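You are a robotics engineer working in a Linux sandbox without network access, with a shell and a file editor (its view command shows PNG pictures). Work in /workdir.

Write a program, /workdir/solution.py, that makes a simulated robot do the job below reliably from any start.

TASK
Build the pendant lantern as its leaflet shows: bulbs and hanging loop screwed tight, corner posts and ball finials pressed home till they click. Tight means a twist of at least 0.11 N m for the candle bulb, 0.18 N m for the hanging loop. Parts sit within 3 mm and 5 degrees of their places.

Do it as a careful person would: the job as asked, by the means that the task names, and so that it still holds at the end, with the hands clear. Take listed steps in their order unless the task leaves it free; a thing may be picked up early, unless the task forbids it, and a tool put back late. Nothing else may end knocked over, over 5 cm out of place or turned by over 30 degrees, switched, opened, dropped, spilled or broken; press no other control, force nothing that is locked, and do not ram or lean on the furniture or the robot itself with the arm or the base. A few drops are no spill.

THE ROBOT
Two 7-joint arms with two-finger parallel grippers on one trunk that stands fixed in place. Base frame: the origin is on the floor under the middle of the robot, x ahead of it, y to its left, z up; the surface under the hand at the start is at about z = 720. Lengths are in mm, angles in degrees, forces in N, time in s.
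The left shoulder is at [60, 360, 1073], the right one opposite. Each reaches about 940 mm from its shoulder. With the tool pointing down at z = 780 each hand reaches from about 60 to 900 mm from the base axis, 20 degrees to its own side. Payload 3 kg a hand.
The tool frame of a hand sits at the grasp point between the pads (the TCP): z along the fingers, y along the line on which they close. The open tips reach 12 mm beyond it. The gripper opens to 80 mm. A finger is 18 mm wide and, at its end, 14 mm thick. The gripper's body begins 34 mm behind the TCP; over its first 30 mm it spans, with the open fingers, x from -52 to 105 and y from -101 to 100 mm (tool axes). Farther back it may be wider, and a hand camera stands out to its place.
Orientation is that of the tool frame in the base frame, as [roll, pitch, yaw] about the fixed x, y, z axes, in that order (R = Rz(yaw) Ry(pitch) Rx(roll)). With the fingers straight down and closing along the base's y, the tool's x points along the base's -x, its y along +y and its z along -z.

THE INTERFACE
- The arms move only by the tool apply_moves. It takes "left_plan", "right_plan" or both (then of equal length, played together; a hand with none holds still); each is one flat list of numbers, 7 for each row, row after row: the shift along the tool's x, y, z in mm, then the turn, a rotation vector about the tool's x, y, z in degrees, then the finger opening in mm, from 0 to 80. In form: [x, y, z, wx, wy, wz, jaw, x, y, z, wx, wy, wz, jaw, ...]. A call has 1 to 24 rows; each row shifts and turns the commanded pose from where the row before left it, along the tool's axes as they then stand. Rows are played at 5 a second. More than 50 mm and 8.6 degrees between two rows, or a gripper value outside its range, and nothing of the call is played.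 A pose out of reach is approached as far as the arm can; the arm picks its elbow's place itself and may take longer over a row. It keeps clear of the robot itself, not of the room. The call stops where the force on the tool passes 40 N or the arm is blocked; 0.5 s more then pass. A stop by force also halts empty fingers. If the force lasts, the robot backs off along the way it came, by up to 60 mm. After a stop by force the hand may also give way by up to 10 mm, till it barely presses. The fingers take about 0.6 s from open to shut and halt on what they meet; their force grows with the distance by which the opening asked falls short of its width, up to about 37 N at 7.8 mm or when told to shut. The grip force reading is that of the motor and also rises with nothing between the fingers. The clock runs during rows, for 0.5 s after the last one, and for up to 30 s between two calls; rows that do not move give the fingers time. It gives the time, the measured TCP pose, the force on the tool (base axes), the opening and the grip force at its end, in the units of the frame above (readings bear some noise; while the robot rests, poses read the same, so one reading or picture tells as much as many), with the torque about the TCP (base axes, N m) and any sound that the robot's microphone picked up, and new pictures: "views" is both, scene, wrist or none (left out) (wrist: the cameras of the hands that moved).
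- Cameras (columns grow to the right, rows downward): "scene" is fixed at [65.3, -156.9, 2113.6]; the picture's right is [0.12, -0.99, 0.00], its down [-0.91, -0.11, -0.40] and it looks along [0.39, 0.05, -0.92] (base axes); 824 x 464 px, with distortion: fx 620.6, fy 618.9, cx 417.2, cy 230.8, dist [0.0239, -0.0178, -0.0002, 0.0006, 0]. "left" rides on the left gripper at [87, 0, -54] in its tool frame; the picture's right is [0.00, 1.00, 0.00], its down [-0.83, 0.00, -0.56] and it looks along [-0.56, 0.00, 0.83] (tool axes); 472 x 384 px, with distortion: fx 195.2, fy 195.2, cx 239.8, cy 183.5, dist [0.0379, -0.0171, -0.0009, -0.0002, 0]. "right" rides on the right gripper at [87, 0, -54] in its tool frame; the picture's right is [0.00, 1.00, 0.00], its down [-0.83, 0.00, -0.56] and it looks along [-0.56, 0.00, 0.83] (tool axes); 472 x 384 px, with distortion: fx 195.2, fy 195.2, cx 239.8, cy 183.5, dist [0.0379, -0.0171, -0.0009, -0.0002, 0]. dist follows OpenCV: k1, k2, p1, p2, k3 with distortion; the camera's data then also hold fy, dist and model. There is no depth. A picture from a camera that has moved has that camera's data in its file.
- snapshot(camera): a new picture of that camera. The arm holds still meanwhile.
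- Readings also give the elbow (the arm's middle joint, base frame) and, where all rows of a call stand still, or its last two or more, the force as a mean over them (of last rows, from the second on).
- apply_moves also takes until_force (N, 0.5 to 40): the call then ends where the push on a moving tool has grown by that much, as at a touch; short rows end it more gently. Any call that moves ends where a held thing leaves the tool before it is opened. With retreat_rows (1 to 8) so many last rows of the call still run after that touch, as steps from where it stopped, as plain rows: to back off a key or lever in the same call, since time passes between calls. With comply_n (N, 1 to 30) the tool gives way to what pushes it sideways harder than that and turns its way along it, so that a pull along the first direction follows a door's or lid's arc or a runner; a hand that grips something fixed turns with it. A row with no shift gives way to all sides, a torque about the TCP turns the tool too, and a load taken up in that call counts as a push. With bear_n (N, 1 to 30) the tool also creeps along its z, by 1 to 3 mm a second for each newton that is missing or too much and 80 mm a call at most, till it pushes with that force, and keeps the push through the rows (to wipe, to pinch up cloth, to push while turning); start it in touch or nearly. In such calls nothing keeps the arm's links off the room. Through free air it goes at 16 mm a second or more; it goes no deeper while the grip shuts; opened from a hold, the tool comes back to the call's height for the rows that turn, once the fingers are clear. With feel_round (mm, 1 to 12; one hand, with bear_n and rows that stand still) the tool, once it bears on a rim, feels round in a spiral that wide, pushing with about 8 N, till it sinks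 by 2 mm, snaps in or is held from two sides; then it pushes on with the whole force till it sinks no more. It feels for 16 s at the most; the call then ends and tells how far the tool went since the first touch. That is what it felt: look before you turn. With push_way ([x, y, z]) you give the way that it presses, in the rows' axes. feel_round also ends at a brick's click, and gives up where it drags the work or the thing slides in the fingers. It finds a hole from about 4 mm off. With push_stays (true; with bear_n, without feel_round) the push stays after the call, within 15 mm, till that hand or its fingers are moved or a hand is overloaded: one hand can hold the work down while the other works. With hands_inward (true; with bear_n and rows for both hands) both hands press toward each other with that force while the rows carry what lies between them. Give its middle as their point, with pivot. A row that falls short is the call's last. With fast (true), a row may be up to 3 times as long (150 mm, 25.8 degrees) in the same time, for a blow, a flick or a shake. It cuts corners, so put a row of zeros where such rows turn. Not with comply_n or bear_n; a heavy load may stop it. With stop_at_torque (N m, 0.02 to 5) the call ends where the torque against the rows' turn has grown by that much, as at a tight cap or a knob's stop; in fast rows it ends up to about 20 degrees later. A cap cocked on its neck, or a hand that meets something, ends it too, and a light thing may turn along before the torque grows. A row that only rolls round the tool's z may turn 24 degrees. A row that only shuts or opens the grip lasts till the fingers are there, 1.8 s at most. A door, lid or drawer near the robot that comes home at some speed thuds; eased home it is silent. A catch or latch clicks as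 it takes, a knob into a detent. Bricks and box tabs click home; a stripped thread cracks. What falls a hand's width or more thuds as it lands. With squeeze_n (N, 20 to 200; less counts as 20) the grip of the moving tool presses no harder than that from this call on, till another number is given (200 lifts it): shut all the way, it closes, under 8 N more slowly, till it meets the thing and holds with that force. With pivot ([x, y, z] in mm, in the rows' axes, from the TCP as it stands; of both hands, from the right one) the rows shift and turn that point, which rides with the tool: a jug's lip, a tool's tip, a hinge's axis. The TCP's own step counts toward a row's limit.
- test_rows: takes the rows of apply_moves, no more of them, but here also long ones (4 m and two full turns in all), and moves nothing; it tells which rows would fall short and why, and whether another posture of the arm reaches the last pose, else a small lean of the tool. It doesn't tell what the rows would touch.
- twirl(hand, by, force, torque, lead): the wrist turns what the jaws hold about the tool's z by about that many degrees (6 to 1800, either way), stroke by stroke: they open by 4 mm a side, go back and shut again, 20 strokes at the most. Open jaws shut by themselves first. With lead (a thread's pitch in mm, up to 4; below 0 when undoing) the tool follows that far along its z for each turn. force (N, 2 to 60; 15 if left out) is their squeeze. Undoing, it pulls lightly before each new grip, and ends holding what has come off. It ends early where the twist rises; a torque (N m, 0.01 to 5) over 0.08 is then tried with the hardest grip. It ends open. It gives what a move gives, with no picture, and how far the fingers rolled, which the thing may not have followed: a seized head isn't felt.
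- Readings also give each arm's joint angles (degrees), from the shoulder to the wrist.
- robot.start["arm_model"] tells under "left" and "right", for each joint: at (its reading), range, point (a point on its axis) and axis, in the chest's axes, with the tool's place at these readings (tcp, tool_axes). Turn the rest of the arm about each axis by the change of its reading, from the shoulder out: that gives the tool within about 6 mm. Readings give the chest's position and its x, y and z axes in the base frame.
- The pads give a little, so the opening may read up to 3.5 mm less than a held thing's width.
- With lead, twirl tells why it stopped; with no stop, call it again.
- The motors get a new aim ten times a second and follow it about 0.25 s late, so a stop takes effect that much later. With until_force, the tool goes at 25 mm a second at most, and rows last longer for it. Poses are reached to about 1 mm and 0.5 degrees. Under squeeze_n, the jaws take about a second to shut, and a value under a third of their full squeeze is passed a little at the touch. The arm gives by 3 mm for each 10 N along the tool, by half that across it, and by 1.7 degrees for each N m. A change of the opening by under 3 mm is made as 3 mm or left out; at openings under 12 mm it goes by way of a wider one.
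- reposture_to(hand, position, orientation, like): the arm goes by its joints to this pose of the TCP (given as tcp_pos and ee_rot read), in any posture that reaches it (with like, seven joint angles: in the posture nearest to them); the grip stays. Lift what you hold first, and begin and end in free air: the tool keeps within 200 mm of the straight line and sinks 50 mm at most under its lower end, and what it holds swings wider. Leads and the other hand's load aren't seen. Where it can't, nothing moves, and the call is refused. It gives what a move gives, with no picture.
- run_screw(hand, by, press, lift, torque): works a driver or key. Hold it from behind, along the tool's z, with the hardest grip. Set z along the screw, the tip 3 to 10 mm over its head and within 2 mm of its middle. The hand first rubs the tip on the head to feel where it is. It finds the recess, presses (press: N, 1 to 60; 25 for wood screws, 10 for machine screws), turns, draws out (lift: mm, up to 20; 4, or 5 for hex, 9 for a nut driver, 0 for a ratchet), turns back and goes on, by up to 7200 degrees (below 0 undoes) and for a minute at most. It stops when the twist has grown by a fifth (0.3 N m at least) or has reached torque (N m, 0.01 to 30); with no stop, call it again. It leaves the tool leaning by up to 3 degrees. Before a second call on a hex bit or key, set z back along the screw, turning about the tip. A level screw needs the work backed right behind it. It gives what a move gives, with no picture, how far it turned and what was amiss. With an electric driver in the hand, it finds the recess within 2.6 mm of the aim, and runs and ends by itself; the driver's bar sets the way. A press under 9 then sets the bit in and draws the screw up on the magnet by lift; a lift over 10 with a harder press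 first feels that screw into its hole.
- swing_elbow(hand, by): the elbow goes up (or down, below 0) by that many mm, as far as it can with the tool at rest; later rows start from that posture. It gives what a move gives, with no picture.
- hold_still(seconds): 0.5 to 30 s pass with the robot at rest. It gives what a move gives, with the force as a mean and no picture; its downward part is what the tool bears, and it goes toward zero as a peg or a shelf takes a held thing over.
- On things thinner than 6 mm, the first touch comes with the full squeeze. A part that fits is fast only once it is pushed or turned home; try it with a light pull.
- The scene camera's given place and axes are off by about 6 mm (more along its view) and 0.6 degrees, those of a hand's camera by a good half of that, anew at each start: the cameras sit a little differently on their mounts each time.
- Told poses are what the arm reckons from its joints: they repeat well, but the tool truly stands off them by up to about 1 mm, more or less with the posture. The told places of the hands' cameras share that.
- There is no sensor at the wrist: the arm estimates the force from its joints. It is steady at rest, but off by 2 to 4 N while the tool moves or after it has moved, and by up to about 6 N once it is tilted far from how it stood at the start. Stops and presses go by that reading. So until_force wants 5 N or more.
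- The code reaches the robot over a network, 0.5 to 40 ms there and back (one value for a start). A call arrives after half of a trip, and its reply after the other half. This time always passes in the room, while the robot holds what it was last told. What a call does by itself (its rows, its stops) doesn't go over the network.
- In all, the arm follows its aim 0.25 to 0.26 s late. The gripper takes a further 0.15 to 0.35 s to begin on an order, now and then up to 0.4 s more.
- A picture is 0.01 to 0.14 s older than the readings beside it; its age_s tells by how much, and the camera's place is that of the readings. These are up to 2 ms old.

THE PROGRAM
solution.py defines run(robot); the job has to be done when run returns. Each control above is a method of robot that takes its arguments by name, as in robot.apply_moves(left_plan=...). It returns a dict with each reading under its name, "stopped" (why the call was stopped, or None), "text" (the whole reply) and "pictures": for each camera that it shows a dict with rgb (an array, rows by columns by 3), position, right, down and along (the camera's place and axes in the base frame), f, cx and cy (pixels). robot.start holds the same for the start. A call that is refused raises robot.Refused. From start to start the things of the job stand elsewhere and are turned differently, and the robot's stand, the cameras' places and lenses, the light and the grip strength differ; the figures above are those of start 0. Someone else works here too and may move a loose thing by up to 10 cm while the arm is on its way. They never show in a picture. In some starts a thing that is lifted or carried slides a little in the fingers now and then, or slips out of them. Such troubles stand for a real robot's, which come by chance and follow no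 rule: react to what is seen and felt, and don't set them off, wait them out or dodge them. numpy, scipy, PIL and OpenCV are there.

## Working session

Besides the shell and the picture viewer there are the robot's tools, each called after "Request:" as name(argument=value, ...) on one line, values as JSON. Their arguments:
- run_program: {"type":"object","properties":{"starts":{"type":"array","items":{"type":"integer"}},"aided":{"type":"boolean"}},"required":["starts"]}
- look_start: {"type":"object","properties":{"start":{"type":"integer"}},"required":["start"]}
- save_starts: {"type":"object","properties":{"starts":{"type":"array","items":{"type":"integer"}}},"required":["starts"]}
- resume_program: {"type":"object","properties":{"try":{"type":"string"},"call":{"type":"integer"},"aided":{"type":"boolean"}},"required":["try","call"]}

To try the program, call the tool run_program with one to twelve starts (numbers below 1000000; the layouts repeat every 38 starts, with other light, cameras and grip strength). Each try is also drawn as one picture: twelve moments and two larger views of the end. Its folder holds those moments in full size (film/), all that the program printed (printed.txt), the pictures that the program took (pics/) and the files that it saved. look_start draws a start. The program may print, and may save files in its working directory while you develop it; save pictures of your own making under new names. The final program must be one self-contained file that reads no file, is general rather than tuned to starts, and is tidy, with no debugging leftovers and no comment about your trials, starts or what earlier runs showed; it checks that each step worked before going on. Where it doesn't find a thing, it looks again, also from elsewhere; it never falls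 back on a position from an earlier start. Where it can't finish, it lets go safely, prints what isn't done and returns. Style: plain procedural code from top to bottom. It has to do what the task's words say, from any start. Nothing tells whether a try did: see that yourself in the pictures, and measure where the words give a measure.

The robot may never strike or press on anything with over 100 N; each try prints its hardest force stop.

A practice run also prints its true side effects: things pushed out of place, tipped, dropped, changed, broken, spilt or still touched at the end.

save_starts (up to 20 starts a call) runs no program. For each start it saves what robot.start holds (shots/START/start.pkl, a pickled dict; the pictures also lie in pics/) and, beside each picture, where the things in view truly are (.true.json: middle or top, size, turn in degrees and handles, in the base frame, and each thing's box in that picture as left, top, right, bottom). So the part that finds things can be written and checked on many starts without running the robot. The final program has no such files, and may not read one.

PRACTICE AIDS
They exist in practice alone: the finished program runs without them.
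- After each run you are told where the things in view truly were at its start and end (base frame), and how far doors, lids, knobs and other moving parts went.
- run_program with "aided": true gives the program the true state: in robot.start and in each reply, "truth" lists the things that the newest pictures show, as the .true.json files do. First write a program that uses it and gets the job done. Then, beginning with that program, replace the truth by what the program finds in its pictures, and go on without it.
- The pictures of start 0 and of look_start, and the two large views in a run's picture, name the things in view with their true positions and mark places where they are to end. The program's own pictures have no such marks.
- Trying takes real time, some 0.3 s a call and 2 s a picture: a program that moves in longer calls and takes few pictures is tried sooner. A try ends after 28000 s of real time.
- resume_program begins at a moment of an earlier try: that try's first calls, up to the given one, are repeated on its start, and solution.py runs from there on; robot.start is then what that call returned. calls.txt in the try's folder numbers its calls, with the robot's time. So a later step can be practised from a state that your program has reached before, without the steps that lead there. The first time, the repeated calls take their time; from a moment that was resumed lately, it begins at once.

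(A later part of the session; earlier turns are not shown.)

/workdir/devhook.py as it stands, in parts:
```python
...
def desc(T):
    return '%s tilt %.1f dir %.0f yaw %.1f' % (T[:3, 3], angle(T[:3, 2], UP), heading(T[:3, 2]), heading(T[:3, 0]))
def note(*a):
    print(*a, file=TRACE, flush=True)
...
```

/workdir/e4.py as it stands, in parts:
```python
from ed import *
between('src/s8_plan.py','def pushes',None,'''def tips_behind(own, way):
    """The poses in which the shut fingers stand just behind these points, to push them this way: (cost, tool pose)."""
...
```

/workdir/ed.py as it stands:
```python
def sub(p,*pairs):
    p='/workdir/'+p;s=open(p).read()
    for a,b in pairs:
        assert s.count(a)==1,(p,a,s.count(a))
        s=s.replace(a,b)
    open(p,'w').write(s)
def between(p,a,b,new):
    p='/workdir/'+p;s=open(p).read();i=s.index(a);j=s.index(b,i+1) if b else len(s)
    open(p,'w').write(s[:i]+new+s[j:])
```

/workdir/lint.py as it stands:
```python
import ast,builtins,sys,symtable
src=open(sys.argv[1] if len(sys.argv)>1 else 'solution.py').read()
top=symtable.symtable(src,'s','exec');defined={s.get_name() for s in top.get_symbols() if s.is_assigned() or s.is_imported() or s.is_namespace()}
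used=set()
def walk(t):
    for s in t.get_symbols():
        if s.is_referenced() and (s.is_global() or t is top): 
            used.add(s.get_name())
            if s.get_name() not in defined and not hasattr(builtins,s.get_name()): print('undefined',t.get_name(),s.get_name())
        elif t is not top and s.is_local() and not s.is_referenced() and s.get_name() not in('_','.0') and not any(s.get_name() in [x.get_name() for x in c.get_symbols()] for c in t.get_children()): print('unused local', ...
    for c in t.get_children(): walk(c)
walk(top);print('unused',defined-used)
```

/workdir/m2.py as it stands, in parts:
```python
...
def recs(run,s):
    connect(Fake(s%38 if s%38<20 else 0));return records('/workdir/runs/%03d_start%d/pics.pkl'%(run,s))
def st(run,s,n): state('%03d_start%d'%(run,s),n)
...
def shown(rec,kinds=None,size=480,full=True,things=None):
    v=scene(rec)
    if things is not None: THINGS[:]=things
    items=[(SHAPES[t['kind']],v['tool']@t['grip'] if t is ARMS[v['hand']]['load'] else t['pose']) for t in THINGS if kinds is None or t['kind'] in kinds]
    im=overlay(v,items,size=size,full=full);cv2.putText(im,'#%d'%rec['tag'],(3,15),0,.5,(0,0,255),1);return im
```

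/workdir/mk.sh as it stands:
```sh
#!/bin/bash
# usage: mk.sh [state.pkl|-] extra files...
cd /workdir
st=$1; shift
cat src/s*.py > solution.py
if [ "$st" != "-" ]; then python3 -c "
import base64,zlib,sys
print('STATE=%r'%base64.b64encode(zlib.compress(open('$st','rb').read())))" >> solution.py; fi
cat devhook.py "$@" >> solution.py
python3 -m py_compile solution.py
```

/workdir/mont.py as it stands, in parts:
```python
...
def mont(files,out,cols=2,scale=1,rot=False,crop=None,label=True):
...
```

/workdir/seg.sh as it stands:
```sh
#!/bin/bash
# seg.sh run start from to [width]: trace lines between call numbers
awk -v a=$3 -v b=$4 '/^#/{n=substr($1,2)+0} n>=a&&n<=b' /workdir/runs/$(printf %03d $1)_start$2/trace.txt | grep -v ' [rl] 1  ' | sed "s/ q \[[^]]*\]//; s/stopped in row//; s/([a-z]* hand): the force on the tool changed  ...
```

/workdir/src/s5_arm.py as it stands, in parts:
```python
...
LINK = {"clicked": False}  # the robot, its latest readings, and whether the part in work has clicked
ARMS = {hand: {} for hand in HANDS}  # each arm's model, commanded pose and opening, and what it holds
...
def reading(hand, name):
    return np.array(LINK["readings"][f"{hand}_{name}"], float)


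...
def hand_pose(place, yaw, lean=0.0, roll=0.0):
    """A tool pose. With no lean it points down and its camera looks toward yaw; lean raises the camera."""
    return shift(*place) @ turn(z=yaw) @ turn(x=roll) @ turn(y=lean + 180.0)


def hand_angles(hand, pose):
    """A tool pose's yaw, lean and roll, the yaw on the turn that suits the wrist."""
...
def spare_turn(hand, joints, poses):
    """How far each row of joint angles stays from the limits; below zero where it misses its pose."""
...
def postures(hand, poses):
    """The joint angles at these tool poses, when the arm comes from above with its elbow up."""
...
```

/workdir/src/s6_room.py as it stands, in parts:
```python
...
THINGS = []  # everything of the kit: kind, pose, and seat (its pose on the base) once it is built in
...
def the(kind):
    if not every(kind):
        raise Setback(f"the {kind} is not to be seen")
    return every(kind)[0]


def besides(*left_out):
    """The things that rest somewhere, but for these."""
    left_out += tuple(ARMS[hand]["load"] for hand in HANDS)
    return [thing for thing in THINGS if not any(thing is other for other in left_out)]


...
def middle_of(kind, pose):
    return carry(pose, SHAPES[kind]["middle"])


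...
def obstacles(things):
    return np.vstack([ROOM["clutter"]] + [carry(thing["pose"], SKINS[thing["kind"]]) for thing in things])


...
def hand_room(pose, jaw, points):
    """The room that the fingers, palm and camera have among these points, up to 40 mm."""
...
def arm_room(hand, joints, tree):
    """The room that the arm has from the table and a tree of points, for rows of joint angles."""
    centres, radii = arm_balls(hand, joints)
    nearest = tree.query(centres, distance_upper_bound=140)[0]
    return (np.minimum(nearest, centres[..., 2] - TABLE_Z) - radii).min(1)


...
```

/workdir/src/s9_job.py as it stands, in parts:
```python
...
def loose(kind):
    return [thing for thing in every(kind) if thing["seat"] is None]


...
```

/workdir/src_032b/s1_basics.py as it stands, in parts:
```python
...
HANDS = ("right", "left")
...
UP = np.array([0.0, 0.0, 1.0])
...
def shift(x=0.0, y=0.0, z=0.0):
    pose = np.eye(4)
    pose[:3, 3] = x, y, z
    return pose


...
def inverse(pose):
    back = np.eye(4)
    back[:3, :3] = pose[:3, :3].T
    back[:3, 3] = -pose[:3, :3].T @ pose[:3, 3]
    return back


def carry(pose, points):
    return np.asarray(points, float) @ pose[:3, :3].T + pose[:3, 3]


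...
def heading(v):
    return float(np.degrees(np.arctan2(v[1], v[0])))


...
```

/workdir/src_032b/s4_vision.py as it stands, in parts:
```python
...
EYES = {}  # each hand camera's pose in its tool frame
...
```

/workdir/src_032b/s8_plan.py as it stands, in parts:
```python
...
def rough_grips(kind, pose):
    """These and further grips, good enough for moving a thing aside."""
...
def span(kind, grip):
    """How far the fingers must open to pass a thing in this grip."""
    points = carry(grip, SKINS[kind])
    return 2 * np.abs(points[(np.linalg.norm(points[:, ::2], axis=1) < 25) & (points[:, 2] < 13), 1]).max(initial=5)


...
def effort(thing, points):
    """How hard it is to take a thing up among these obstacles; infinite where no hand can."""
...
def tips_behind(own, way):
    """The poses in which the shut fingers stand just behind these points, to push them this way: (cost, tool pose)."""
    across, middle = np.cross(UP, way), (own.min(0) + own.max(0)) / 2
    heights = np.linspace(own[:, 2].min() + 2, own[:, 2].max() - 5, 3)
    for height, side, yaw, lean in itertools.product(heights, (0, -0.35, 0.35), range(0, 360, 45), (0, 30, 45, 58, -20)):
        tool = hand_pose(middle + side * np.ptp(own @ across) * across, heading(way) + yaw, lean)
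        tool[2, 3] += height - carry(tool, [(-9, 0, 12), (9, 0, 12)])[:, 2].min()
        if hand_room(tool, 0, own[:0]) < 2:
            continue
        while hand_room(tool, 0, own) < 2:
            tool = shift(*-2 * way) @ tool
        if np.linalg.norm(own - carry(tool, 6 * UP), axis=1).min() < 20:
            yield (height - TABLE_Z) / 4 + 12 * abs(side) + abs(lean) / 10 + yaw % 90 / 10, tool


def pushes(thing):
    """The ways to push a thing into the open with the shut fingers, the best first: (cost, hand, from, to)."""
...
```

```bash
cd /workdir; ./seg.sh 35 19 838 850 220 | head -30; cat > f36.py <<'EOF'
exec(open('m2.py').read())
R=recs(35,19)
ns=sorted(int(f.split('_')[-1][:-4]) for f in glob.glob('runs/035_start19/state_*'))
print(ns)
st(32,19,838)
for t in loose('finial'): print(desc(t['pose']),middle_of('finial',t['pose']),carry(inverse(the('base')['pose']),middle_of('finial',t['pose'])))
st(35,19,ns[0])
for t in loose('finial'): print(desc(t['pose']),middle_of('finial',t['pose']),carry(inverse(the('base')['pose']),middle_of('finial',t['pose'])))
for t in THINGS:
    if t['seat'] is None: print(t['kind'],middle_of(t['kind'],t['pose']))
T=list(THINGS)
mont([shown(R[i],['finial'],520,things=T) for i in (3,4,10)],'/workdir/v/a.png',3)
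EOF
python3 f36.py
```

```text
#839 t1734 l 20 [381.8 561.4 1078.3] [29.8 0.1 -0.3] F [-0.7 -1.4 -0.2] w 47.9 0.1 
#840 t1759 r 24 [394.9 -281.8 857.1] [115.7 45.3 0.4] F [-2.3 0.9 -1.5] w 14.0 0.0 
#841 t1762 r 10 [450.8 -192. 791.9] [157.4 58. 0.1] F [-0.9 -0.7 -0.6] w 14.0 0.1 
#842 t1764 r 4 jaw [450.8 -191.9 792.] [157.4 57.9 0.5] F [-1.3 -2.2 -0.8] w 0.0 23.1 
#843 t1766 r 12 uf7.0} [451.3 -191.8 746.8] [157.5 57.9 0.5] F [0.1 -0.7 1.6] w 0.0 22.7 
#844 t1771 r 20 uf10.0} [465.6 -227.7 746.1] [157.4 57.9 0.5] F [-2.1 1.1 -1.] w 0.0 22.5 
#845 t1772 r 2 [464.5 -225. 746.2] [157.4 57.9 0.5] F [0.1 0.2 -0.6] w 0.0 23.2 
#846 t1774 r 6 [464.4 -224.8 791.9] [157.4 57.8 0.5] F [-1.5 -0.5 -1.4] w 0.0 23.1 
SETBACK a finial had to be pushed into the open ['build', 'build_in', 'bring', 'next_carry', 'push_out']
#847 t1775 r 4 jaw [464.2 -224.9 791.1] [157.4 57.8 0.5] F [0.1 -0.9 -0.2] w 10.1 0.1 
#848 t1776 r 3 [463.9 -224. 811.7] [157.4 57.8 0.5] F [0.2 -0.8 -2.2] w 10.1 0.2 
#849 t1778 l 4 jaw [381.9 561.2 1078.3] [29.7 0.1 -0.2] F [-0.6 -1.1 0.] w 47.9 0.1 
#850 t1785 r 24 [436.6 -365. 992.2] [58.9 6.3 -0.1] F [0.3 1.5 -2.] w 10.1 0.1 
[838, 889, 930, 971, 1012, 1052, 1093]
[ 479.11 -220.89  727.82] tilt 86.0 dir 136 yaw -134.3 [ 469.11 -211.14  728.8 ] [-75.6  107.14   8.8 ]
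[ 479.11 -220.89  727.82] tilt 86.0 dir 136 yaw -134.3 [ 469.11 -211.14  728.8 ] [-75.6  107.14   8.8 ]
base [ 563.79 -120.43  766.  ]
block [ 555.37 -420.06  732.25]
rack [615.29 285.14 738.  ]
loop [ 441.69 -257.7   729.64]
collar [ 363.49 -293.34  725.8 ]
finial [ 469.11 -211.14  728.8 ]
```

View /workdir/v/a.png

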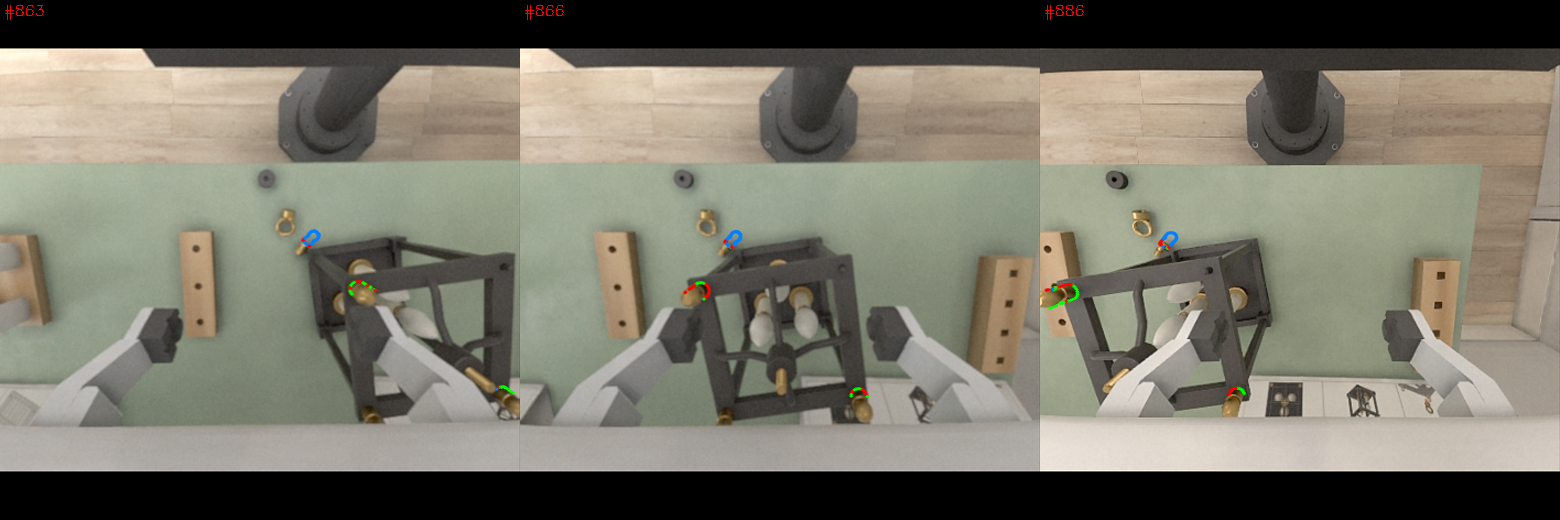

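```bash
cd /workdir; cat > f36.py <<'EOF'
exec(open('m2.py').read())
st(35,19,889)
t=loose('finial')[0]
B=the('base')['pose']
print(desc(t['pose']),middle_of('finial',t['pose']),carry(inverse(B),middle_of('finial',t['pose'])), desc(B))
pts=obstacles(besides(t))
t0=time.time()
W=rough_grips('finial',t['pose']);print(len(W),time.time()-t0)
rows=[]
for c,g in W:
    tool=t['pose']@inverse(g);j=span('finial',g)+6
    rows.append((min(hand_room(shift(z=u)@tool,j,pts) for u in (0,15,30,45)),c,j,tool))
rows.sort(key=lambda r:-r[0])
for r in rows[:10]:
    print('%.1f'%r[0],r[1],'%.0f'%r[2],hand_angles('right',r[3]),[ (spare_turn(h,postures(h,[r[3]]),np.array([r[3]])),arm_room(h,postures(h,[r[3]]),cKDTree(pts))) for h in HANDS])
print(effort(t,pts), effort(t,obstacles(besides(t,the('loop'),the('collar')))))
t0=time.time();P=list(itertools.islice(pushes(t),5));print(len(P),time.time()-t0)
EOF
python3 f36.py
```

```text
[ 477.55 -221.96  727.82] tilt 86.0 dir -36 yaw 54.5 [ 488.92 -230.07  728.81] [-95.89  89.19   8.81] [ 563.12 -122.16  720.  ] tilt 0.0 dir 0 yaw 98.4
264 0.12923121452331543
0.0 13.0 34 [-65.5  30.   -0. ] [(array([37.65]), array([-10.4])), (array([-1.]), array([-23.57]))]
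0.0 11.5 30 [-55.5  35.   -0. ] [(array([42.57]), array([-7.6])), (array([-1.]), array([-20.26]))]
0.0 12.0 31 [164.5  40.    0. ] [(array([-3.47]), array([42.75])), (array([33.33]), array([0.1]))]
0.0 13.5 34 [174.5  35.    0. ] [(array([-8.18]), array([38.37])), (array([37.]), array([1.83]))]
-1.0 12.5 34 [-65.5  25.   -0. ] [(array([36.01]), array([-10.85])), (array([-1.]), array([-24.83]))]
-1.0 1 24 [144.5    4.04   0.  ] [(array([29.63]), array([-34.75])), (array([40.6]), array([-35.15]))]
-1.0 1 24 [144.5  -10.96   0.  ] [(array([35.22]), array([-15.13])), (array([25.21]), array([-29.58]))]
-1.0 2 24 [144.5  -20.96   0.  ] [(array([40.23]), array([-20.77])), (array([-1.]), array([-38.61]))]
-1.0 2 24 [144.5   19.04   0.  ] [(array([25.49]), array([-5.])), (array([43.43]), array([-37.83]))]
-1.0 2 24 [144.5   34.04   0.  ] [(array([19.17]), array([21.77])), (array([27.03]), array([-18.13]))]
inf inf
0 23.03514075279236
```

```bash
cd /workdir; cat > slips.py <<'EOF'
import re,glob,sys
import numpy as np
for d in sorted(sum((glob.glob('runs/%03d_*'%int(r)) for r in sys.argv[1:]),[])):
    L=open(d+'/trace.txt').read().split('\n');last=None;t0=None;out=[];base=None
    for l in L:
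        m=re.match(r'#(\d+) t(\d+) \w \S+ +(\{.*?\})? *\[([^\]]*)\].* w ([\d.]+) ([\d.]+)',l)
        if l.startswith('PLAN'): t0=None;plan=l;goal=np.array(l.split(' to [')[1].split(']')[0].split(),float)
        if m:
            last=m
            if t0 is None and m[3] and 'squeeze' in m[3] and float(m[6])>15: t0=int(m[2]);p0=np.array(m[4].split(),float)
        if l.startswith('SETBACK') and 'slipped' in l:
            p=np.array(last[4].split(),float)
            out.append('%s #%s +%ds h%d d%d g%d'%(l.split()[2],last[1],int(last[2])-t0,p[2]-720,np.linalg.norm((p-p0)[:2]),np.linalg.norm((p-goal)[:2])))
    if out: print(d[5:],'; '.join(out))
EOF
python3 slips.py 26 27 28 29 30 31 32 33
```

```text
030_start10 post #592 +6s h222 d136 g172
030_start11 cup #118 +3s h88 d0 g245
030_start15 finial #576 +1s h59 d0 g305; finial #754 +7s h196 d19 g92
030_start18 post #460 +7s h220 d233 g276; post #869 +106s h244 d111 g363
030_start19 post #713 +83s h211 d406 g1
030_start8 post #477 +71s h376 d4 g436
030_start9 post #537 +5s h222 d158 g255
032_start18 finial #705 +2s h59 d0 g129; collar #839 +5s h128 d26 g174; loop #968 +9s h116 d218 g167
032_start19 post #518 +2s h219 d1 g358; finial #631 +9s h164 d1 g356; finial #686 +7s h257 d1 g258
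032_start8 finial #601 +2s h60 d0 g295; loop #788 +2s h61 d1 g100
032_start9 post #540 +7s h221 d270 g124
033_start0 finial #776 +1s h49 d0 g290
033_start19 finial #763 +7s h135 d0 g200
033_start2 cup #79 +2s h57 d0 g287; sleeve #246 +5s h151 d0 g260; finial #747 +21s h259 d289 g93; collar #916 +2s h58 d0 g206
033_start48 loop #771 +7s h160 d50 g230
```

```bash
cd /workdir; cat > e7.py <<'EOF'
from ed import *
sub('src/s8_plan.py',
("""        tool = hand_pose(middle + side * np.ptp(own @ across) * across, heading(way) + yaw, lean)
""","""        tool = hand_pose(middle + side * np.ptp(own @ across) * across, heading(way) + yaw, lean) @ shift(z=-8)
"""),
("carry(tool, 6 * UP)","carry(tool, 8 * UP)"))
EOF
python3 e7.py; python3 f36.py | tail -2
cat > inject.py <<'EOF'

# ---- development: injected drops
DROP = dict(at=None, dice=None, n=0)
CHANCE = dict(cup=0.25, sleeve=0.25, bulb=0.25, post=0.3, roof=0.3, finial=0.3, collar=0.3, loop=0.3)
_close_on = close_on
def close_on(hand, thing, tool):
    _close_on(hand, thing, tool)
    if DROP['dice'] is None:
        DROP['dice'] = np.random.default_rng(int(abs(EYES['right'][:3, 3].sum()) * 1000))
    DROP['at'] = LINK['readings']['time'] + DROP['dice'].uniform(0.5, 10) if DROP['dice'].random() < CHANCE[thing['kind']] else None
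_logged = command
def command(name, **a):
    h = 'left' if 'left_plan' in a else 'right'
    if name == 'apply_moves' and ARMS[h]['load'] is not None and DROP['at'] is not None and ARMS[h]['jaw'] == 0:
        rows = np.reshape(a[h + '_plan'], (-1, 7))
        now = LINK['readings']['time'] + min(time.process_time() - DROP.get('cpu', 0), 30)
        k = int(np.ceil((DROP['at'] - now) * 5))
        if k <= len(rows):
            k = max(k, 1); DROP['at'] = None
            note('INJECT', ARMS[h]['load']['kind'])
            _logged(name, **{h + '_plan': rows[:k].ravel().tolist()})
            _logged(name, **{h + '_plan': [0, 0, 0, 0, 0, 0, min(80., float(reading(h, 'grip_width')) + 14)] * 5})
            _logged(name, **{h + '_plan': [0.] * 7 * 5})
            LINK['readings'] = dict(LINK['readings'], stopped='injected')
            DROP['cpu'] = time.process_time()
            return LINK['readings']
    r = _logged(name, **a)
    DROP['cpu'] = time.process_time()
    return r
EOF
./mk.sh - inject.py
```

```text
inf inf
1 24.86617374420166
```

```bash
cd /workdir; rm inject.py; ./mk.sh -; grep -c "INJECT" solution.py; python3 lint.py | grep -v "unused local"
```

```text
0
undefined restore STATE
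unused {'time', 'skin', 'core'}
```

Request:
run_program(starts=[38,39,40,41,42,44,45,46,47,49,50,51], aided=true)

```text
start 38: the program ran to its end; ended at 1977 s after 995 calls; force stops 0; side effects: none; picture: runs/036_start38/film.png
truly, at the start (base frame, mm): lantern base middle [675.0, -150.0, 765.0], turned -90.0 degrees; drip cup middle [587.0, -451.0, 726.0], turned 118.0 degrees; candle sleeve middle [541.0, -381.0, 747.0], turned 169.0 degrees; drip cup middle [598.0, -316.0, 726.0], turned 25.0 degrees; candle sleeve middle [523.0, -44.0, 747.0], turned 87.0 degrees; drip cup middle [811.0, -140.0, 726.0], turned 100.0 degrees; candle sleeve middle [835.0, -67.0, 747.0], turned -158.0 degrees; lantern roof middle [715.0, 78.0, 756.0], turned -88.0 degrees; crown collar middle [735.0, -564.0, 726.0], turned -89.0 degrees; candle bulb middle [866.0, -494.0, 736.0], turned -126.0 degrees; candle bulb middle [534.0, -177.0, 736.0], turned -114.0 degrees; candle bulb middle [533.0, -249.0, 736.0], turned 7.0 degrees; corner post middle [557.0, 249.0, 825.0], turned -89.0 degrees; ball finial middle [483.0, -198.0, 729.0], turned -151.0 degrees; corner post middle [613.0, 250.0, 825.0], turned -89.0 degrees; ball finial middle [488.0, 59.0, 729.0], turned 142.0 degrees
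truly, at the end (base frame, mm): lantern base middle [675.0, -150.0, 765.0], turned -90.0 degrees; drip cup middle [657.0, -182.0, 748.0], turned 104.0 degrees; candle sleeve middle [657.0, -182.0, 781.0], turned 166.0 degrees; drip cup middle [712.0, -150.0, 748.0], turned 26.0 degrees; candle sleeve middle [711.0, -150.0, 781.0], turned 88.0 degrees; drip cup middle [657.0, -118.0, 748.0], turned 96.0 degrees; candle sleeve middle [656.0, -118.0, 781.0], turned -179.0 degrees; lantern roof middle [675.0, -150.0, 939.0], turned -90.0 degrees; crown collar middle [674.0, -150.0, 961.0], turned -89.0 degrees; candle bulb middle [656.0, -118.0, 837.0], turned 146.0 degrees; candle bulb middle [712.0, -149.0, 837.0], turned -50.0 degrees; candle bulb middle [657.0, -182.0, 837.0], turned -140.0 degrees; corner post middle [749.0, -222.0, 826.0], turned -89.0 degrees; ball finial middle [603.0, -223.0, 928.0], turned -111.0 degrees; corner post middle [747.0, -76.0, 826.0], turned -89.0 degrees; ball finial middle [749.0, -222.0, 928.0], turned -108.0 degrees
Setback: the post slipped out of the fingers.
Setback: the finial slipped out of the fingers.
The lantern is built.

start 39: the program ran to its end; ended at 1872 s after 833 calls; force stops 0; side effects: none; picture: runs/036_start39/film.png
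truly, at the start (base frame, mm): lantern base middle [607.0, -17.0, 765.0], turned 178.0 degrees; drip cup middle [451.0, 110.0, 726.0], turned -149.0 degrees; candle sleeve middle [502.0, -329.0, 747.0], turned -170.0 degrees; drip cup middle [413.0, 184.0, 726.0], turned -148.0 degrees; candle sleeve middle [573.0, -368.0, 747.0], turned -112.0 degrees; drip cup middle [384.0, -115.0, 726.0], turned 62.0 degrees; candle sleeve middle [659.0, 110.0, 747.0], turned -110.0 degrees; lantern roof middle [582.0, 261.0, 756.0], turned -98.0 degrees; crown collar middle [401.0, -286.0, 726.0], turned 159.0 degrees; candle bulb middle [464.0, -180.0, 736.0], turned -173.0 degrees; candle bulb middle [612.0, -180.0, 736.0], turned -24.0 degrees; candle bulb middle [356.0, -175.0, 736.0], turned 43.0 degrees; corner post middle [490.0, 433.0, 825.0], turned -90.0 degrees; ball finial middle [744.0, 157.0, 729.0], turned 39.0 degrees; corner post middle [546.0, 433.0, 825.0], turned -90.0 degrees; ball finial middle [391.0, 349.0, 729.0], turned 129.0 degrees
truly, at the end (base frame, mm): lantern base middle [609.0, -14.0, 765.0], turned 179.0 degrees; drip cup middle [608.0, -52.0, 748.0], turned -150.0 degrees; candle sleeve middle [577.0, 4.0, 781.0], turned -153.0 degrees; drip cup middle [641.0, 3.0, 748.0], turned -149.0 degrees; candle sleeve middle [641.0, 3.0, 781.0], turned -106.0 degrees; drip cup middle [577.0, 5.0, 748.0], turned 42.0 degrees; candle sleeve middle [609.0, -51.0, 781.0], turned -110.0 degrees; lantern roof middle [609.0, -14.0, 939.0], turned -92.0 degrees; crown collar middle [609.0, -14.0, 961.0], turned 157.0 degrees; candle bulb middle [641.0, 3.0, 837.0], turned 113.0 degrees; candle bulb middle [577.0, 5.0, 837.0], turned -141.0 degrees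; candle bulb middle [608.0, -51.0, 837.0], turned -111.0 degrees; corner post middle [537.0, 60.0, 826.0], turned -91.0 degrees; ball finial middle [537.0, 60.0, 928.0], turned 78.0 degrees; corner post middle [535.0, -86.0, 826.0], turned -91.0 degrees; ball finial middle [535.0, -86.0, 928.0], turned -117.0 degrees
The lantern is built.

start 40: the program ran to its end; ended at 2137 s after 964 calls; force stops 0; side effects: none; picture: runs/036_start40/film.png
truly, at the start (base frame, mm): lantern base middle [547.0, -34.0, 765.0], turned 0.0 degrees; drip cup middle [481.0, -463.0, 726.0], turned 91.0 degrees; candle sleeve middle [357.0, -133.0, 747.0], turned 67.0 degrees; drip cup middle [364.0, -245.0, 726.0], turned -16.0 degrees; candle sleeve middle [262.0, -114.0, 747.0], turned -155.0 degrees; drip cup middle [693.0, -169.0, 726.0], turned -59.0 degrees; candle sleeve middle [512.0, -266.0, 747.0], turned -155.0 degrees; lantern roof middle [516.0, 170.0, 756.0], turned -89.0 degrees; crown collar middle [343.0, -72.0, 726.0], turned -47.0 degrees; candle bulb middle [632.0, -178.0, 736.0], turned -44.0 degrees; candle bulb middle [476.0, -215.0, 736.0], turned -71.0 degrees; candle bulb middle [548.0, -167.0, 736.0], turned -139.0 degrees; corner post middle [321.0, 313.0, 825.0], turned -89.0 degrees; ball finial middle [374.0, 217.0, 729.0], turned 80.0 degrees; corner post middle [377.0, 313.0, 825.0], turned -89.0 degrees; ball finial middle [540.0, 349.0, 729.0], turned -177.0 degrees
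truly, at the end (base frame, mm): lantern base middle [546.0, -35.0, 765.0], turned -1.0 degrees; drip cup middle [546.0, 2.0, 748.0], turned 92.0 degrees; candle sleeve middle [578.0, -53.0, 781.0], turned 67.0 degrees; drip cup middle [578.0, -54.0, 748.0], turned -16.0 degrees; candle sleeve middle [514.0, -53.0, 781.0], turned -156.0 degrees; drip cup middle [514.0, -53.0, 748.0], turned -45.0 degrees; candle sleeve middle [546.0, 1.0, 781.0], turned -156.0 degrees; lantern roof middle [546.0, -35.0, 939.0], turned -91.0 degrees; crown collar middle [547.0, -36.0, 961.0], turned -49.0 degrees; candle bulb middle [547.0, 2.0, 837.0], turned 158.0 degrees; candle bulb middle [578.0, -54.0, 837.0], turned -66.0 degrees; candle bulb middle [514.0, -53.0, 837.0], turned 174.0 degrees; corner post middle [619.0, -109.0, 826.0], turned -91.0 degrees; ball finial middle [620.0, 37.0, 928.0], turned 84.0 degrees; ball finial middle [474.0, 38.0, 928.0], turned 169.0 degrees; corner post middle [474.0, 38.0, 826.0], turned -90.0 degrees
Setback: stopped in row 6 (right hand): the held thing left the tool; the commanded pose is now the measured one.
Setback: the cup slipped out of the fingers.
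Setback: the finial slipped out of the fingers.
The lantern is built.

start 41: the program ran to its end; ended at 2711 s after 1276 calls; force stops 0; side effects: none; picture: runs/036_start41/film.png
truly, at the start (base frame, mm): lantern base middle [701.0, -58.0, 765.0], turned 89.0 degrees; drip cup middle [667.0, -227.0, 726.0], turned 23.0 degrees; candle sleeve middle [553.0, -353.0, 747.0], turned 7.0 degrees; drip cup middle [575.0, -164.0, 726.0], turned -176.0 degrees; candle sleeve middle [546.0, 35.0, 747.0], turned 62.0 degrees; drip cup middle [832.0, 28.0, 726.0], turned -72.0 degrees; candle sleeve middle [824.0, -146.0, 747.0], turned 77.0 degrees; lantern roof middle [779.0, 173.0, 756.0], turned -90.0 degrees; crown collar middle [619.0, -298.0, 726.0], turned 50.0 degrees; candle bulb middle [689.0, -433.0, 736.0], turned 78.0 degrees; candle bulb middle [901.0, -283.0, 736.0], turned -84.0 degrees; candle bulb middle [544.0, -263.0, 736.0], turned 151.0 degrees; corner post middle [586.0, 324.0, 825.0], turned -95.0 degrees; ball finial middle [555.0, -117.0, 729.0], turned -62.0 degrees; corner post middle [642.0, 319.0, 825.0], turned -95.0 degrees; ball finial middle [570.0, 135.0, 729.0], turned 141.0 degrees
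truly, at the end (base frame, mm): lantern base middle [700.0, -58.0, 765.0], turned 89.0 degrees; drip cup middle [718.0, -90.0, 748.0], turned 24.0 degrees; candle sleeve middle [718.0, -27.0, 781.0], turned 6.0 degrees; drip cup middle [719.0, -27.0, 748.0], turned -177.0 degrees; candle sleeve middle [719.0, -91.0, 781.0], turned 60.0 degrees; drip cup middle [662.0, -57.0, 748.0], turned -60.0 degrees; candle sleeve middle [662.0, -58.0, 781.0], turned 75.0 degrees; lantern roof middle [700.0, -59.0, 939.0], turned -91.0 degrees; crown collar middle [701.0, -59.0, 961.0], turned 49.0 degrees; candle bulb middle [719.0, -26.0, 837.0], turned 159.0 degrees; candle bulb middle [663.0, -58.0, 837.0], turned 175.0 degrees; candle bulb middle [718.0, -91.0, 837.0], turned -65.0 degrees; corner post middle [628.0, 16.0, 826.0], turned -91.0 degrees; ball finial middle [772.0, -132.0, 928.0], turned -114.0 degrees; corner post middle [626.0, -130.0, 826.0], turned -91.0 degrees; ball finial middle [626.0, -130.0, 928.0], turned -178.0 degrees
Setback: a bulb had to be pushed into the open.
Setback: a bulb had to be pushed into the open.
Setback: the fingers did not close on the loop.
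Setback: a loop had to be pushed into the open.
Setback: a loop had to be pushed into the open.
Setback: no loop is within reach.
Setback: no loop is within reach.
Setback: no loop is within reach.
Setback: no loop is within reach.
Setback: no loop is within reach.
Setback: no loop is within reach.
Setback: no loop is within reach.
Not built in: loop.

start 42: the program ran to its end; ended at 1861 s after 860 calls; force stops 0; side effects: none; picture: runs/036_start42/film.png
truly, at the start (base frame, mm): lantern base middle [661.0, 63.0, 765.0], turned -83.0 degrees; drip cup middle [639.0, -199.0, 726.0], turned 107.0 degrees; candle sleeve middle [478.0, -212.0, 747.0], turned 175.0 degrees; drip cup middle [832.0, 78.0, 726.0], turned 159.0 degrees; candle sleeve middle [817.0, -193.0, 747.0], turned 52.0 degrees; drip cup middle [547.0, -133.0, 726.0], turned 162.0 degrees; candle sleeve middle [474.0, 89.0, 747.0], turned 6.0 degrees; lantern roof middle [718.0, 271.0, 756.0], turned -88.0 degrees; crown collar middle [612.0, -382.0, 726.0], turned 11.0 degrees; candle bulb middle [599.0, -162.0, 736.0], turned 142.0 degrees; candle bulb middle [498.0, -7.0, 736.0], turned -147.0 degrees; candle bulb middle [558.0, -61.0, 736.0], turned 115.0 degrees; corner post middle [497.0, 438.0, 825.0], turned -98.0 degrees; ball finial middle [477.0, 247.0, 729.0], turned 150.0 degrees; corner post middle [553.0, 430.0, 825.0], turned -98.0 degrees; ball finial middle [515.0, 145.0, 729.0], turned -31.0 degrees
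truly, at the end (base frame, mm): lantern base middle [661.0, 62.0, 765.0], turned -83.0 degrees; drip cup middle [647.0, 28.0, 748.0], turned 99.0 degrees; candle sleeve middle [698.0, 67.0, 781.0], turned 166.0 degrees; drip cup middle [639.0, 92.0, 748.0], turned 166.0 degrees; candle sleeve middle [640.0, 91.0, 781.0], turned 42.0 degrees; drip cup middle [699.0, 67.0, 748.0], turned 154.0 degrees; candle sleeve middle [646.0, 28.0, 781.0], turned 15.0 degrees; lantern roof middle [661.0, 62.0, 939.0], turned -84.0 degrees; crown collar middle [662.0, 62.0, 961.0], turned 14.0 degrees; candle bulb middle [647.0, 28.0, 837.0], turned -15.0 degrees; candle bulb middle [639.0, 92.0, 837.0], turned 168.0 degrees; candle bulb middle [698.0, 67.0, 837.0], turned 106.0 degrees; corner post middle [580.0, 126.0, 826.0], turned -83.0 degrees; ball finial middle [742.0, -1.0, 928.0], turned -114.0 degrees; corner post middle [597.0, -19.0, 826.0], turned -83.0 degrees; ball finial middle [597.0, -19.0, 928.0], turned -93.0 degrees
Setback: the sleeve slid in the fingers.
The lantern is built.

start 44: the program ran to its end; ended at 1937 s after 878 calls; force stops 0; side effects: none; picture: runs/036_start44/film.png
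truly, at the start (base frame, mm): lantern base middle [675.0, -68.0, 765.0], turned 5.0 degrees; drip cup middle [526.0, -241.0, 726.0], turned 144.0 degrees; candle sleeve middle [614.0, -234.0, 747.0], turned 143.0 degrees; drip cup middle [429.0, -279.0, 726.0], turned -2.0 degrees; candle sleeve middle [724.0, -244.0, 747.0], turned 50.0 degrees; drip cup middle [463.0, -414.0, 726.0], turned 103.0 degrees; candle sleeve middle [705.0, -474.0, 747.0], turned -172.0 degrees; lantern roof middle [600.0, 161.0, 756.0], turned -83.0 degrees; crown collar middle [518.0, -135.0, 726.0], turned -61.0 degrees; candle bulb middle [744.0, -394.0, 736.0], turned 61.0 degrees; candle bulb middle [760.0, -337.0, 736.0], turned 166.0 degrees; candle bulb middle [480.0, -313.0, 736.0], turned -169.0 degrees; corner post middle [586.0, 341.0, 825.0], turned -95.0 degrees; ball finial middle [472.0, -14.0, 729.0], turned 101.0 degrees; corner post middle [642.0, 336.0, 825.0], turned -95.0 degrees; ball finial middle [449.0, -220.0, 729.0], turned 176.0 degrees
truly, at the end (base frame, mm): lantern base middle [674.0, -68.0, 765.0], turned 5.0 degrees; drip cup middle [707.0, -84.0, 748.0], turned 143.0 degrees; candle sleeve middle [671.0, -32.0, 781.0], turned 147.0 degrees; drip cup middle [672.0, -31.0, 748.0], turned -10.0 degrees; candle sleeve middle [643.0, -89.0, 781.0], turned 55.0 degrees; drip cup middle [644.0, -89.0, 748.0], turned 108.0 degrees; candle sleeve middle [707.0, -83.0, 781.0], turned -167.0 degrees; lantern roof middle [674.0, -68.0, 939.0], turned -86.0 degrees; crown collar middle [674.0, -69.0, 961.0], turned -57.0 degrees; candle bulb middle [644.0, -89.0, 837.0], turned -88.0 degrees; candle bulb middle [707.0, -84.0, 837.0], turned -72.0 degrees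; candle bulb middle [671.0, -31.0, 837.0], turned 163.0 degrees; corner post middle [753.0, -135.0, 826.0], turned -85.0 degrees; corner post middle [595.0, -1.0, 826.0], turned -85.0 degrees; ball finial middle [607.0, -147.0, 928.0], turned -165.0 degrees; corner post middle [607.0, -147.0, 826.0], turned -85.0 degrees
Setback: a cup is no longer where it was.
The lantern is built.

start 45: the program ran to its end; ended at 2107 s after 982 calls; force stops 0; side effects: none; picture: runs/036_start45/film.png
truly, at the start (base frame, mm): lantern base middle [680.0, -81.0, 765.0], turned -92.0 degrees; drip cup middle [545.0, -8.0, 726.0], turned -22.0 degrees; candle sleeve middle [679.0, -237.0, 747.0], turned 24.0 degrees; drip cup middle [792.0, -242.0, 726.0], turned 81.0 degrees; candle sleeve middle [527.0, -81.0, 747.0], turned -148.0 degrees; drip cup middle [709.0, -463.0, 726.0], turned -157.0 degrees; candle sleeve middle [496.0, -140.0, 747.0], turned 1.0 degrees; lantern roof middle [716.0, 162.0, 756.0], turned -87.0 degrees; crown collar middle [809.0, -77.0, 726.0], turned 19.0 degrees; candle bulb middle [624.0, -370.0, 736.0], turned -38.0 degrees; candle bulb middle [563.0, -235.0, 736.0], turned -145.0 degrees; candle bulb middle [902.0, -370.0, 736.0], turned -99.0 degrees; corner post middle [605.0, 321.0, 825.0], turned -93.0 degrees; ball finial middle [585.0, 157.0, 729.0], turned 22.0 degrees; corner post middle [661.0, 318.0, 825.0], turned -93.0 degrees; ball finial middle [507.0, 101.0, 729.0], turned -77.0 degrees
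truly, at the end (base frame, mm): lantern base middle [679.0, -81.0, 765.0], turned -92.0 degrees; drip cup middle [661.0, -48.0, 748.0], turned -24.0 degrees; candle sleeve middle [716.0, -82.0, 781.0], turned 13.0 degrees; drip cup middle [660.0, -113.0, 748.0], turned 75.0 degrees; candle sleeve middle [659.0, -113.0, 781.0], turned -153.0 degrees; drip cup middle [716.0, -81.0, 748.0], turned -158.0 degrees; lantern roof middle [679.0, -81.0, 939.0], turned -93.0 degrees; crown collar middle [679.0, -80.0, 961.0], turned 105.0 degrees; candle bulb middle [662.0, -48.0, 837.0], turned -157.0 degrees; candle bulb middle [716.0, -82.0, 837.0], turned -66.0 degrees; candle bulb middle [659.0, -112.0, 837.0], turned 172.0 degrees; corner post middle [749.0, -156.0, 826.0], turned -92.0 degrees; ball finial middle [755.0, -11.0, 928.0], turned 61.0 degrees; corner post middle [603.0, -151.0, 826.0], turned -92.0 degrees; ball finial middle [749.0, -156.0, 928.0], turned -90.0 degrees; corner post middle [755.0, -11.0, 826.0], turned -92.0 degrees
Setback: the loop slipped out of the fingers.
Setback: the loop slipped out of the fingers.
Setback: the loop slipped out of the fingers.
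The lantern is built.

start 46: the program ran to its end; ended at 1811 s after 827 calls; force stops 0; side effects: none; picture: runs/036_start46/film.png
truly, at the start (base frame, mm): lantern base middle [570.0, -77.0, 765.0], turned -94.0 degrees; drip cup middle [625.0, -319.0, 726.0], turned 27.0 degrees; candle sleeve middle [387.0, 18.0, 747.0], turned 135.0 degrees; drip cup middle [448.0, -234.0, 726.0], turned -67.0 degrees; candle sleeve middle [737.0, -446.0, 747.0], turned -100.0 degrees; drip cup middle [746.0, -379.0, 726.0], turned -67.0 degrees; candle sleeve middle [504.0, -545.0, 747.0], turned -83.0 degrees; lantern roof middle [594.0, 125.0, 756.0], turned -90.0 degrees; crown collar middle [474.0, -317.0, 726.0], turned 93.0 degrees; candle bulb middle [740.0, -501.0, 736.0], turned 18.0 degrees; candle bulb middle [384.0, -155.0, 736.0], turned -44.0 degrees; candle bulb middle [737.0, -134.0, 736.0], turned 149.0 degrees; corner post middle [522.0, 268.0, 825.0], turned -83.0 degrees; ball finial middle [433.0, 118.0, 729.0], turned 157.0 degrees; corner post middle [578.0, 275.0, 825.0], turned -83.0 degrees; ball finial middle [440.0, 259.0, 729.0], turned 125.0 degrees
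truly, at the end (base frame, mm): lantern base middle [567.0, -74.0, 765.0], turned -96.0 degrees; drip cup middle [604.0, -77.0, 748.0], turned 20.0 degrees; candle sleeve middle [605.0, -77.0, 781.0], turned 129.0 degrees; drip cup middle [546.0, -104.0, 748.0], turned -73.0 degrees; candle sleeve middle [546.0, -104.0, 781.0], turned -92.0 degrees; drip cup middle [553.0, -41.0, 748.0], turned -78.0 degrees; candle sleeve middle [551.0, -40.0, 781.0], turned -80.0 degrees; lantern roof middle [567.0, -74.0, 939.0], turned -97.0 degrees; crown collar middle [567.0, -73.0, 961.0], turned 86.0 degrees; candle bulb middle [604.0, -78.0, 837.0], turned -41.0 degrees; candle bulb middle [546.0, -104.0, 837.0], turned -131.0 degrees; candle bulb middle [552.0, -40.0, 837.0], turned 155.0 degrees; corner post middle [502.0, 6.0, 826.0], turned -96.0 degrees; ball finial middle [487.0, -139.0, 928.0], turned 166.0 degrees; corner post middle [487.0, -139.0, 826.0], turned -96.0 degrees; ball finial middle [632.0, -154.0, 928.0], turned -93.0 degrees
The lantern is built.

start 47: the program ran to its end; ended at 2058 s after 998 calls; force stops 0; side effects: none; picture: runs/036_start47/film.png
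truly, at the start (base frame, mm): lantern base middle [725.0, -4.0, 765.0], turned -81.0 degrees; drip cup middle [553.0, -22.0, 726.0], turned -179.0 degrees; candle sleeve middle [691.0, -231.0, 747.0], turned 180.0 degrees; drip cup middle [878.0, -206.0, 726.0], turned 178.0 degrees; candle sleeve middle [647.0, -155.0, 747.0], turned 9.0 degrees; drip cup middle [609.0, -250.0, 726.0], turned -135.0 degrees; candle sleeve middle [714.0, -411.0, 747.0], turned 85.0 degrees; lantern roof middle [801.0, 215.0, 756.0], turned -88.0 degrees; crown collar middle [701.0, -154.0, 726.0], turned -19.0 degrees; candle bulb middle [811.0, -200.0, 736.0], turned -60.0 degrees; candle bulb middle [745.0, -178.0, 736.0], turned -71.0 degrees; candle bulb middle [773.0, -443.0, 736.0], turned -94.0 degrees; corner post middle [675.0, 363.0, 825.0], turned -81.0 degrees; ball finial middle [526.0, 278.0, 729.0], turned 40.0 degrees; corner post middle [730.0, 372.0, 825.0], turned -81.0 degrees; ball finial middle [579.0, -127.0, 729.0], turned 32.0 degrees
truly, at the end (base frame, mm): lantern base middle [723.0, -5.0, 765.0], turned -80.0 degrees; drip cup middle [760.0, 1.0, 748.0], turned 176.0 degrees; candle sleeve middle [760.0, 0.0, 781.0], turned 175.0 degrees; drip cup middle [701.0, 24.0, 748.0], turned 144.0 degrees; candle sleeve middle [710.0, -40.0, 781.0], turned 4.0 degrees; drip cup middle [711.0, -39.0, 748.0], turned -140.0 degrees; candle sleeve middle [699.0, 24.0, 781.0], turned 79.0 degrees; lantern roof middle [801.0, 215.0, 756.0], turned -88.0 degrees; crown collar middle [701.0, -154.0, 726.0], turned -19.0 degrees; candle bulb middle [700.0, 24.0, 837.0], turned 170.0 degrees; candle bulb middle [711.0, -40.0, 837.0], turned -71.0 degrees; candle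 bulb middle [760.0, 1.0, 837.0], turned -54.0 degrees; corner post middle [808.0, -65.0, 826.0], turned -80.0 degrees; ball finial middle [526.0, 278.0, 729.0], turned 40.0 degrees; corner post middle [858.0, 147.0, 736.0], turned 121.0 degrees; ball finial middle [579.0, -127.0, 729.0], turned 32.0 degrees
Setback: stopped in row 6 (right hand): the held thing left the tool; the commanded pose is now the measured one.
Setback: the loop slipped out of the fingers.
Setback: the post slipped out of the fingers.
Setback: a post had to be pushed into the open.
Setback: a post had to be pushed into the open.
Setback: the post does not look as it did.
Setback: the post does not look as it did.
Setback: a post had to be pushed into the open.
Setback: a post had to be pushed into the open.
Setback: the right hand fell short.
Not built in: post, roof, finial, finial, finial, finial, collar, loop.

start 49: the program ran to its end; ended at 2064 s after 919 calls; force stops 0; side effects: none; picture: runs/036_start49/film.png
truly, at the start (base frame, mm): lantern base middle [716.0, -47.0, 765.0], turned 179.0 degrees; drip cup middle [512.0, 45.0, 726.0], turned -102.0 degrees; candle sleeve middle [659.0, -433.0, 747.0], turned 8.0 degrees; drip cup middle [529.0, -140.0, 726.0], turned -20.0 degrees; candle sleeve middle [662.0, -201.0, 747.0], turned 46.0 degrees; drip cup middle [917.0, -309.0, 726.0], turned 30.0 degrees; candle sleeve middle [590.0, -137.0, 747.0], turned -12.0 degrees; lantern roof middle [674.0, 159.0, 756.0], turned -168.0 degrees; crown collar middle [590.0, -69.0, 726.0], turned 129.0 degrees; candle bulb middle [770.0, -231.0, 736.0], turned -89.0 degrees; candle bulb middle [857.0, -202.0, 736.0], turned 70.0 degrees; candle bulb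 middle [761.0, -415.0, 736.0], turned 105.0 degrees; corner post middle [591.0, 334.0, 825.0], turned -92.0 degrees; ball finial middle [591.0, -213.0, 729.0], turned -56.0 degrees; corner post middle [647.0, 332.0, 825.0], turned -92.0 degrees; ball finial middle [501.0, -22.0, 729.0], turned -111.0 degrees
truly, at the end (base frame, mm): lantern base middle [714.0, -47.0, 765.0], turned 179.0 degrees; drip cup middle [714.0, -84.0, 748.0], turned -102.0 degrees; candle sleeve middle [682.0, -28.0, 781.0], turned 8.0 degrees; drip cup middle [746.0, -29.0, 748.0], turned 10.0 degrees; candle sleeve middle [714.0, -84.0, 781.0], turned 45.0 degrees; drip cup middle [683.0, -27.0, 748.0], turned 29.0 degrees; candle sleeve middle [746.0, -29.0, 781.0], turned -13.0 degrees; lantern roof middle [714.0, -47.0, 939.0], turned 179.0 degrees; crown collar middle [714.0, -47.0, 961.0], turned 130.0 degrees; candle bulb middle [714.0, -84.0, 837.0], turned -66.0 degrees; candle bulb middle [747.0, -29.0, 837.0], turned 159.0 degrees; candle bulb middle [682.0, -28.0, 837.0], turned 174.0 degrees; corner post middle [788.0, 25.0, 826.0], turned -91.0 degrees; ball finial middle [788.0, 25.0, 928.0], turned 65.0 degrees; corner post middle [642.0, 27.0, 826.0], turned -91.0 degrees; ball finial middle [786.0, -121.0, 928.0], turned -107.0 degrees
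Setback: a cup is no longer where it was.
The lantern is built.

start 50: the program ran to its end; ended at 2030 s after 929 calls; force stops 0; side effects: none; picture: runs/036_start50/film.png
truly, at the start (base frame, mm): lantern base middle [663.0, -1.0, 765.0], turned -79.0 degrees; drip cup middle [552.0, -234.0, 726.0], turned -69.0 degrees; candle sleeve middle [646.0, -134.0, 747.0], turned -52.0 degrees; drip cup middle [476.0, -26.0, 726.0], turned 21.0 degrees; candle sleeve middle [494.0, -206.0, 747.0], turned -9.0 degrees; drip cup middle [823.0, -220.0, 726.0], turned -86.0 degrees; candle sleeve middle [789.0, -138.0, 747.0], turned -131.0 degrees; lantern roof middle [651.0, 212.0, 756.0], turned -81.0 degrees; crown collar middle [697.0, -214.0, 726.0], turned 36.0 degrees; candle bulb middle [421.0, -284.0, 736.0], turned 123.0 degrees; candle bulb middle [664.0, -440.0, 735.0], turned -148.0 degrees; candle bulb middle [473.0, -97.0, 736.0], turned 34.0 degrees; corner post middle [560.0, 372.0, 825.0], turned -81.0 degrees; ball finial middle [438.0, 35.0, 729.0], turned -177.0 degrees; corner post middle [615.0, 380.0, 825.0], turned -81.0 degrees; ball finial middle [465.0, 380.0, 729.0], turned -97.0 degrees
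truly, at the end (base frame, mm): lantern base middle [664.0, 0.0, 765.0], turned -78.0 degrees; drip cup middle [653.0, -35.0, 748.0], turned -29.0 degrees; candle sleeve middle [653.0, -35.0, 781.0], turned -54.0 degrees; drip cup middle [700.0, 7.0, 748.0], turned 48.0 degrees; candle sleeve middle [699.0, 7.0, 781.0], turned -15.0 degrees; drip cup middle [638.0, 28.0, 748.0], turned -90.0 degrees; candle sleeve middle [638.0, 27.0, 781.0], turned -134.0 degrees; lantern roof middle [664.0, 0.0, 939.0], turned -79.0 degrees; crown collar middle [664.0, 0.0, 961.0], turned 48.0 degrees; candle bulb middle [652.0, -35.0, 837.0], turned -128.0 degrees; candle bulb middle [639.0, 27.0, 837.0], turned 176.0 degrees; candle bulb middle [700.0, 8.0, 837.0], turned -54.0 degrees; corner post middle [750.0, -56.0, 826.0], turned -78.0 degrees; ball finial middle [750.0, -56.0, 928.0], turned -70.0 degrees; corner post middle [577.0, 56.0, 826.0], turned -78.0 degrees; ball finial middle [577.0, 56.0, 928.0], turned 91.0 degrees
Setback: stopped in row 6 (right hand): the held thing left the tool; the commanded pose is now the measured one.
Setback: the cup slipped out of the fingers.
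Setback: the finial slipped out of the fingers.
The lantern is built.

start 51: the program ran to its end; ended at 2246 s after 1025 calls; force stops 0; side effects: none; picture: runs/036_start51/film.png
truly, at the start (base frame, mm): lantern base middle [534.0, -153.0, 765.0], turned 87.0 degrees; drip cup middle [894.0, -218.0, 726.0], turned 43.0 degrees; candle sleeve middle [701.0, -183.0, 747.0], turned 119.0 degrees; drip cup middle [546.0, -322.0, 726.0], turned 114.0 degrees; candle sleeve middle [403.0, -160.0, 747.0], turned 94.0 degrees; drip cup middle [747.0, -279.0, 726.0], turned -48.0 degrees; candle sleeve middle [433.0, -314.0, 747.0], turned 83.0 degrees; lantern roof middle [639.0, 89.0, 756.0], turned -63.0 degrees; crown collar middle [714.0, -121.0, 726.0], turned 58.0 degrees; candle bulb middle [747.0, -450.0, 736.0], turned -144.0 degrees; candle bulb middle [400.0, -238.0, 736.0], turned -122.0 degrees; candle bulb middle [440.0, -482.0, 736.0], turned 155.0 degrees; corner post middle [547.0, 274.0, 825.0], turned -87.0 degrees; ball finial middle [431.0, 90.0, 729.0], turned -99.0 degrees; corner post middle [602.0, 277.0, 825.0], turned -87.0 degrees; ball finial middle [470.0, 34.0, 729.0], turned 123.0 degrees
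truly, at the end (base frame, mm): lantern base middle [535.0, -155.0, 765.0], turned 88.0 degrees; drip cup middle [497.0, -153.0, 748.0], turned -19.0 degrees; candle sleeve middle [552.0, -188.0, 781.0], turned 117.0 degrees; drip cup middle [554.0, -123.0, 748.0], turned 112.0 degrees; candle sleeve middle [555.0, -124.0, 781.0], turned 88.0 degrees; drip cup middle [552.0, -187.0, 748.0], turned -48.0 degrees; candle sleeve middle [498.0, -154.0, 781.0], turned 81.0 degrees; lantern roof middle [534.0, -155.0, 939.0], turned -92.0 degrees; candle bulb middle [552.0, -188.0, 837.0], turned -39.0 degrees; candle bulb middle [498.0, -154.0, 837.0], turned -112.0 degrees; candle bulb middle [554.0, -123.0, 837.0], turned 112.0 degrees; corner post middle [605.0, -230.0, 826.0], turned -92.0 degrees; corner post middle [464.0, -80.0, 826.0], turned -92.0 degrees; ball finial middle [464.0, -80.0, 928.0], turned -162.0 degrees; corner post middle [460.0, -226.0, 826.0], turned -92.0 degrees; ball finial middle [460.0, -226.0, 928.0], turned -103.0 degrees
Setback: apply_moves was refused: row 1 steps farther than a row can; nothing moved.
The lantern is built.
```

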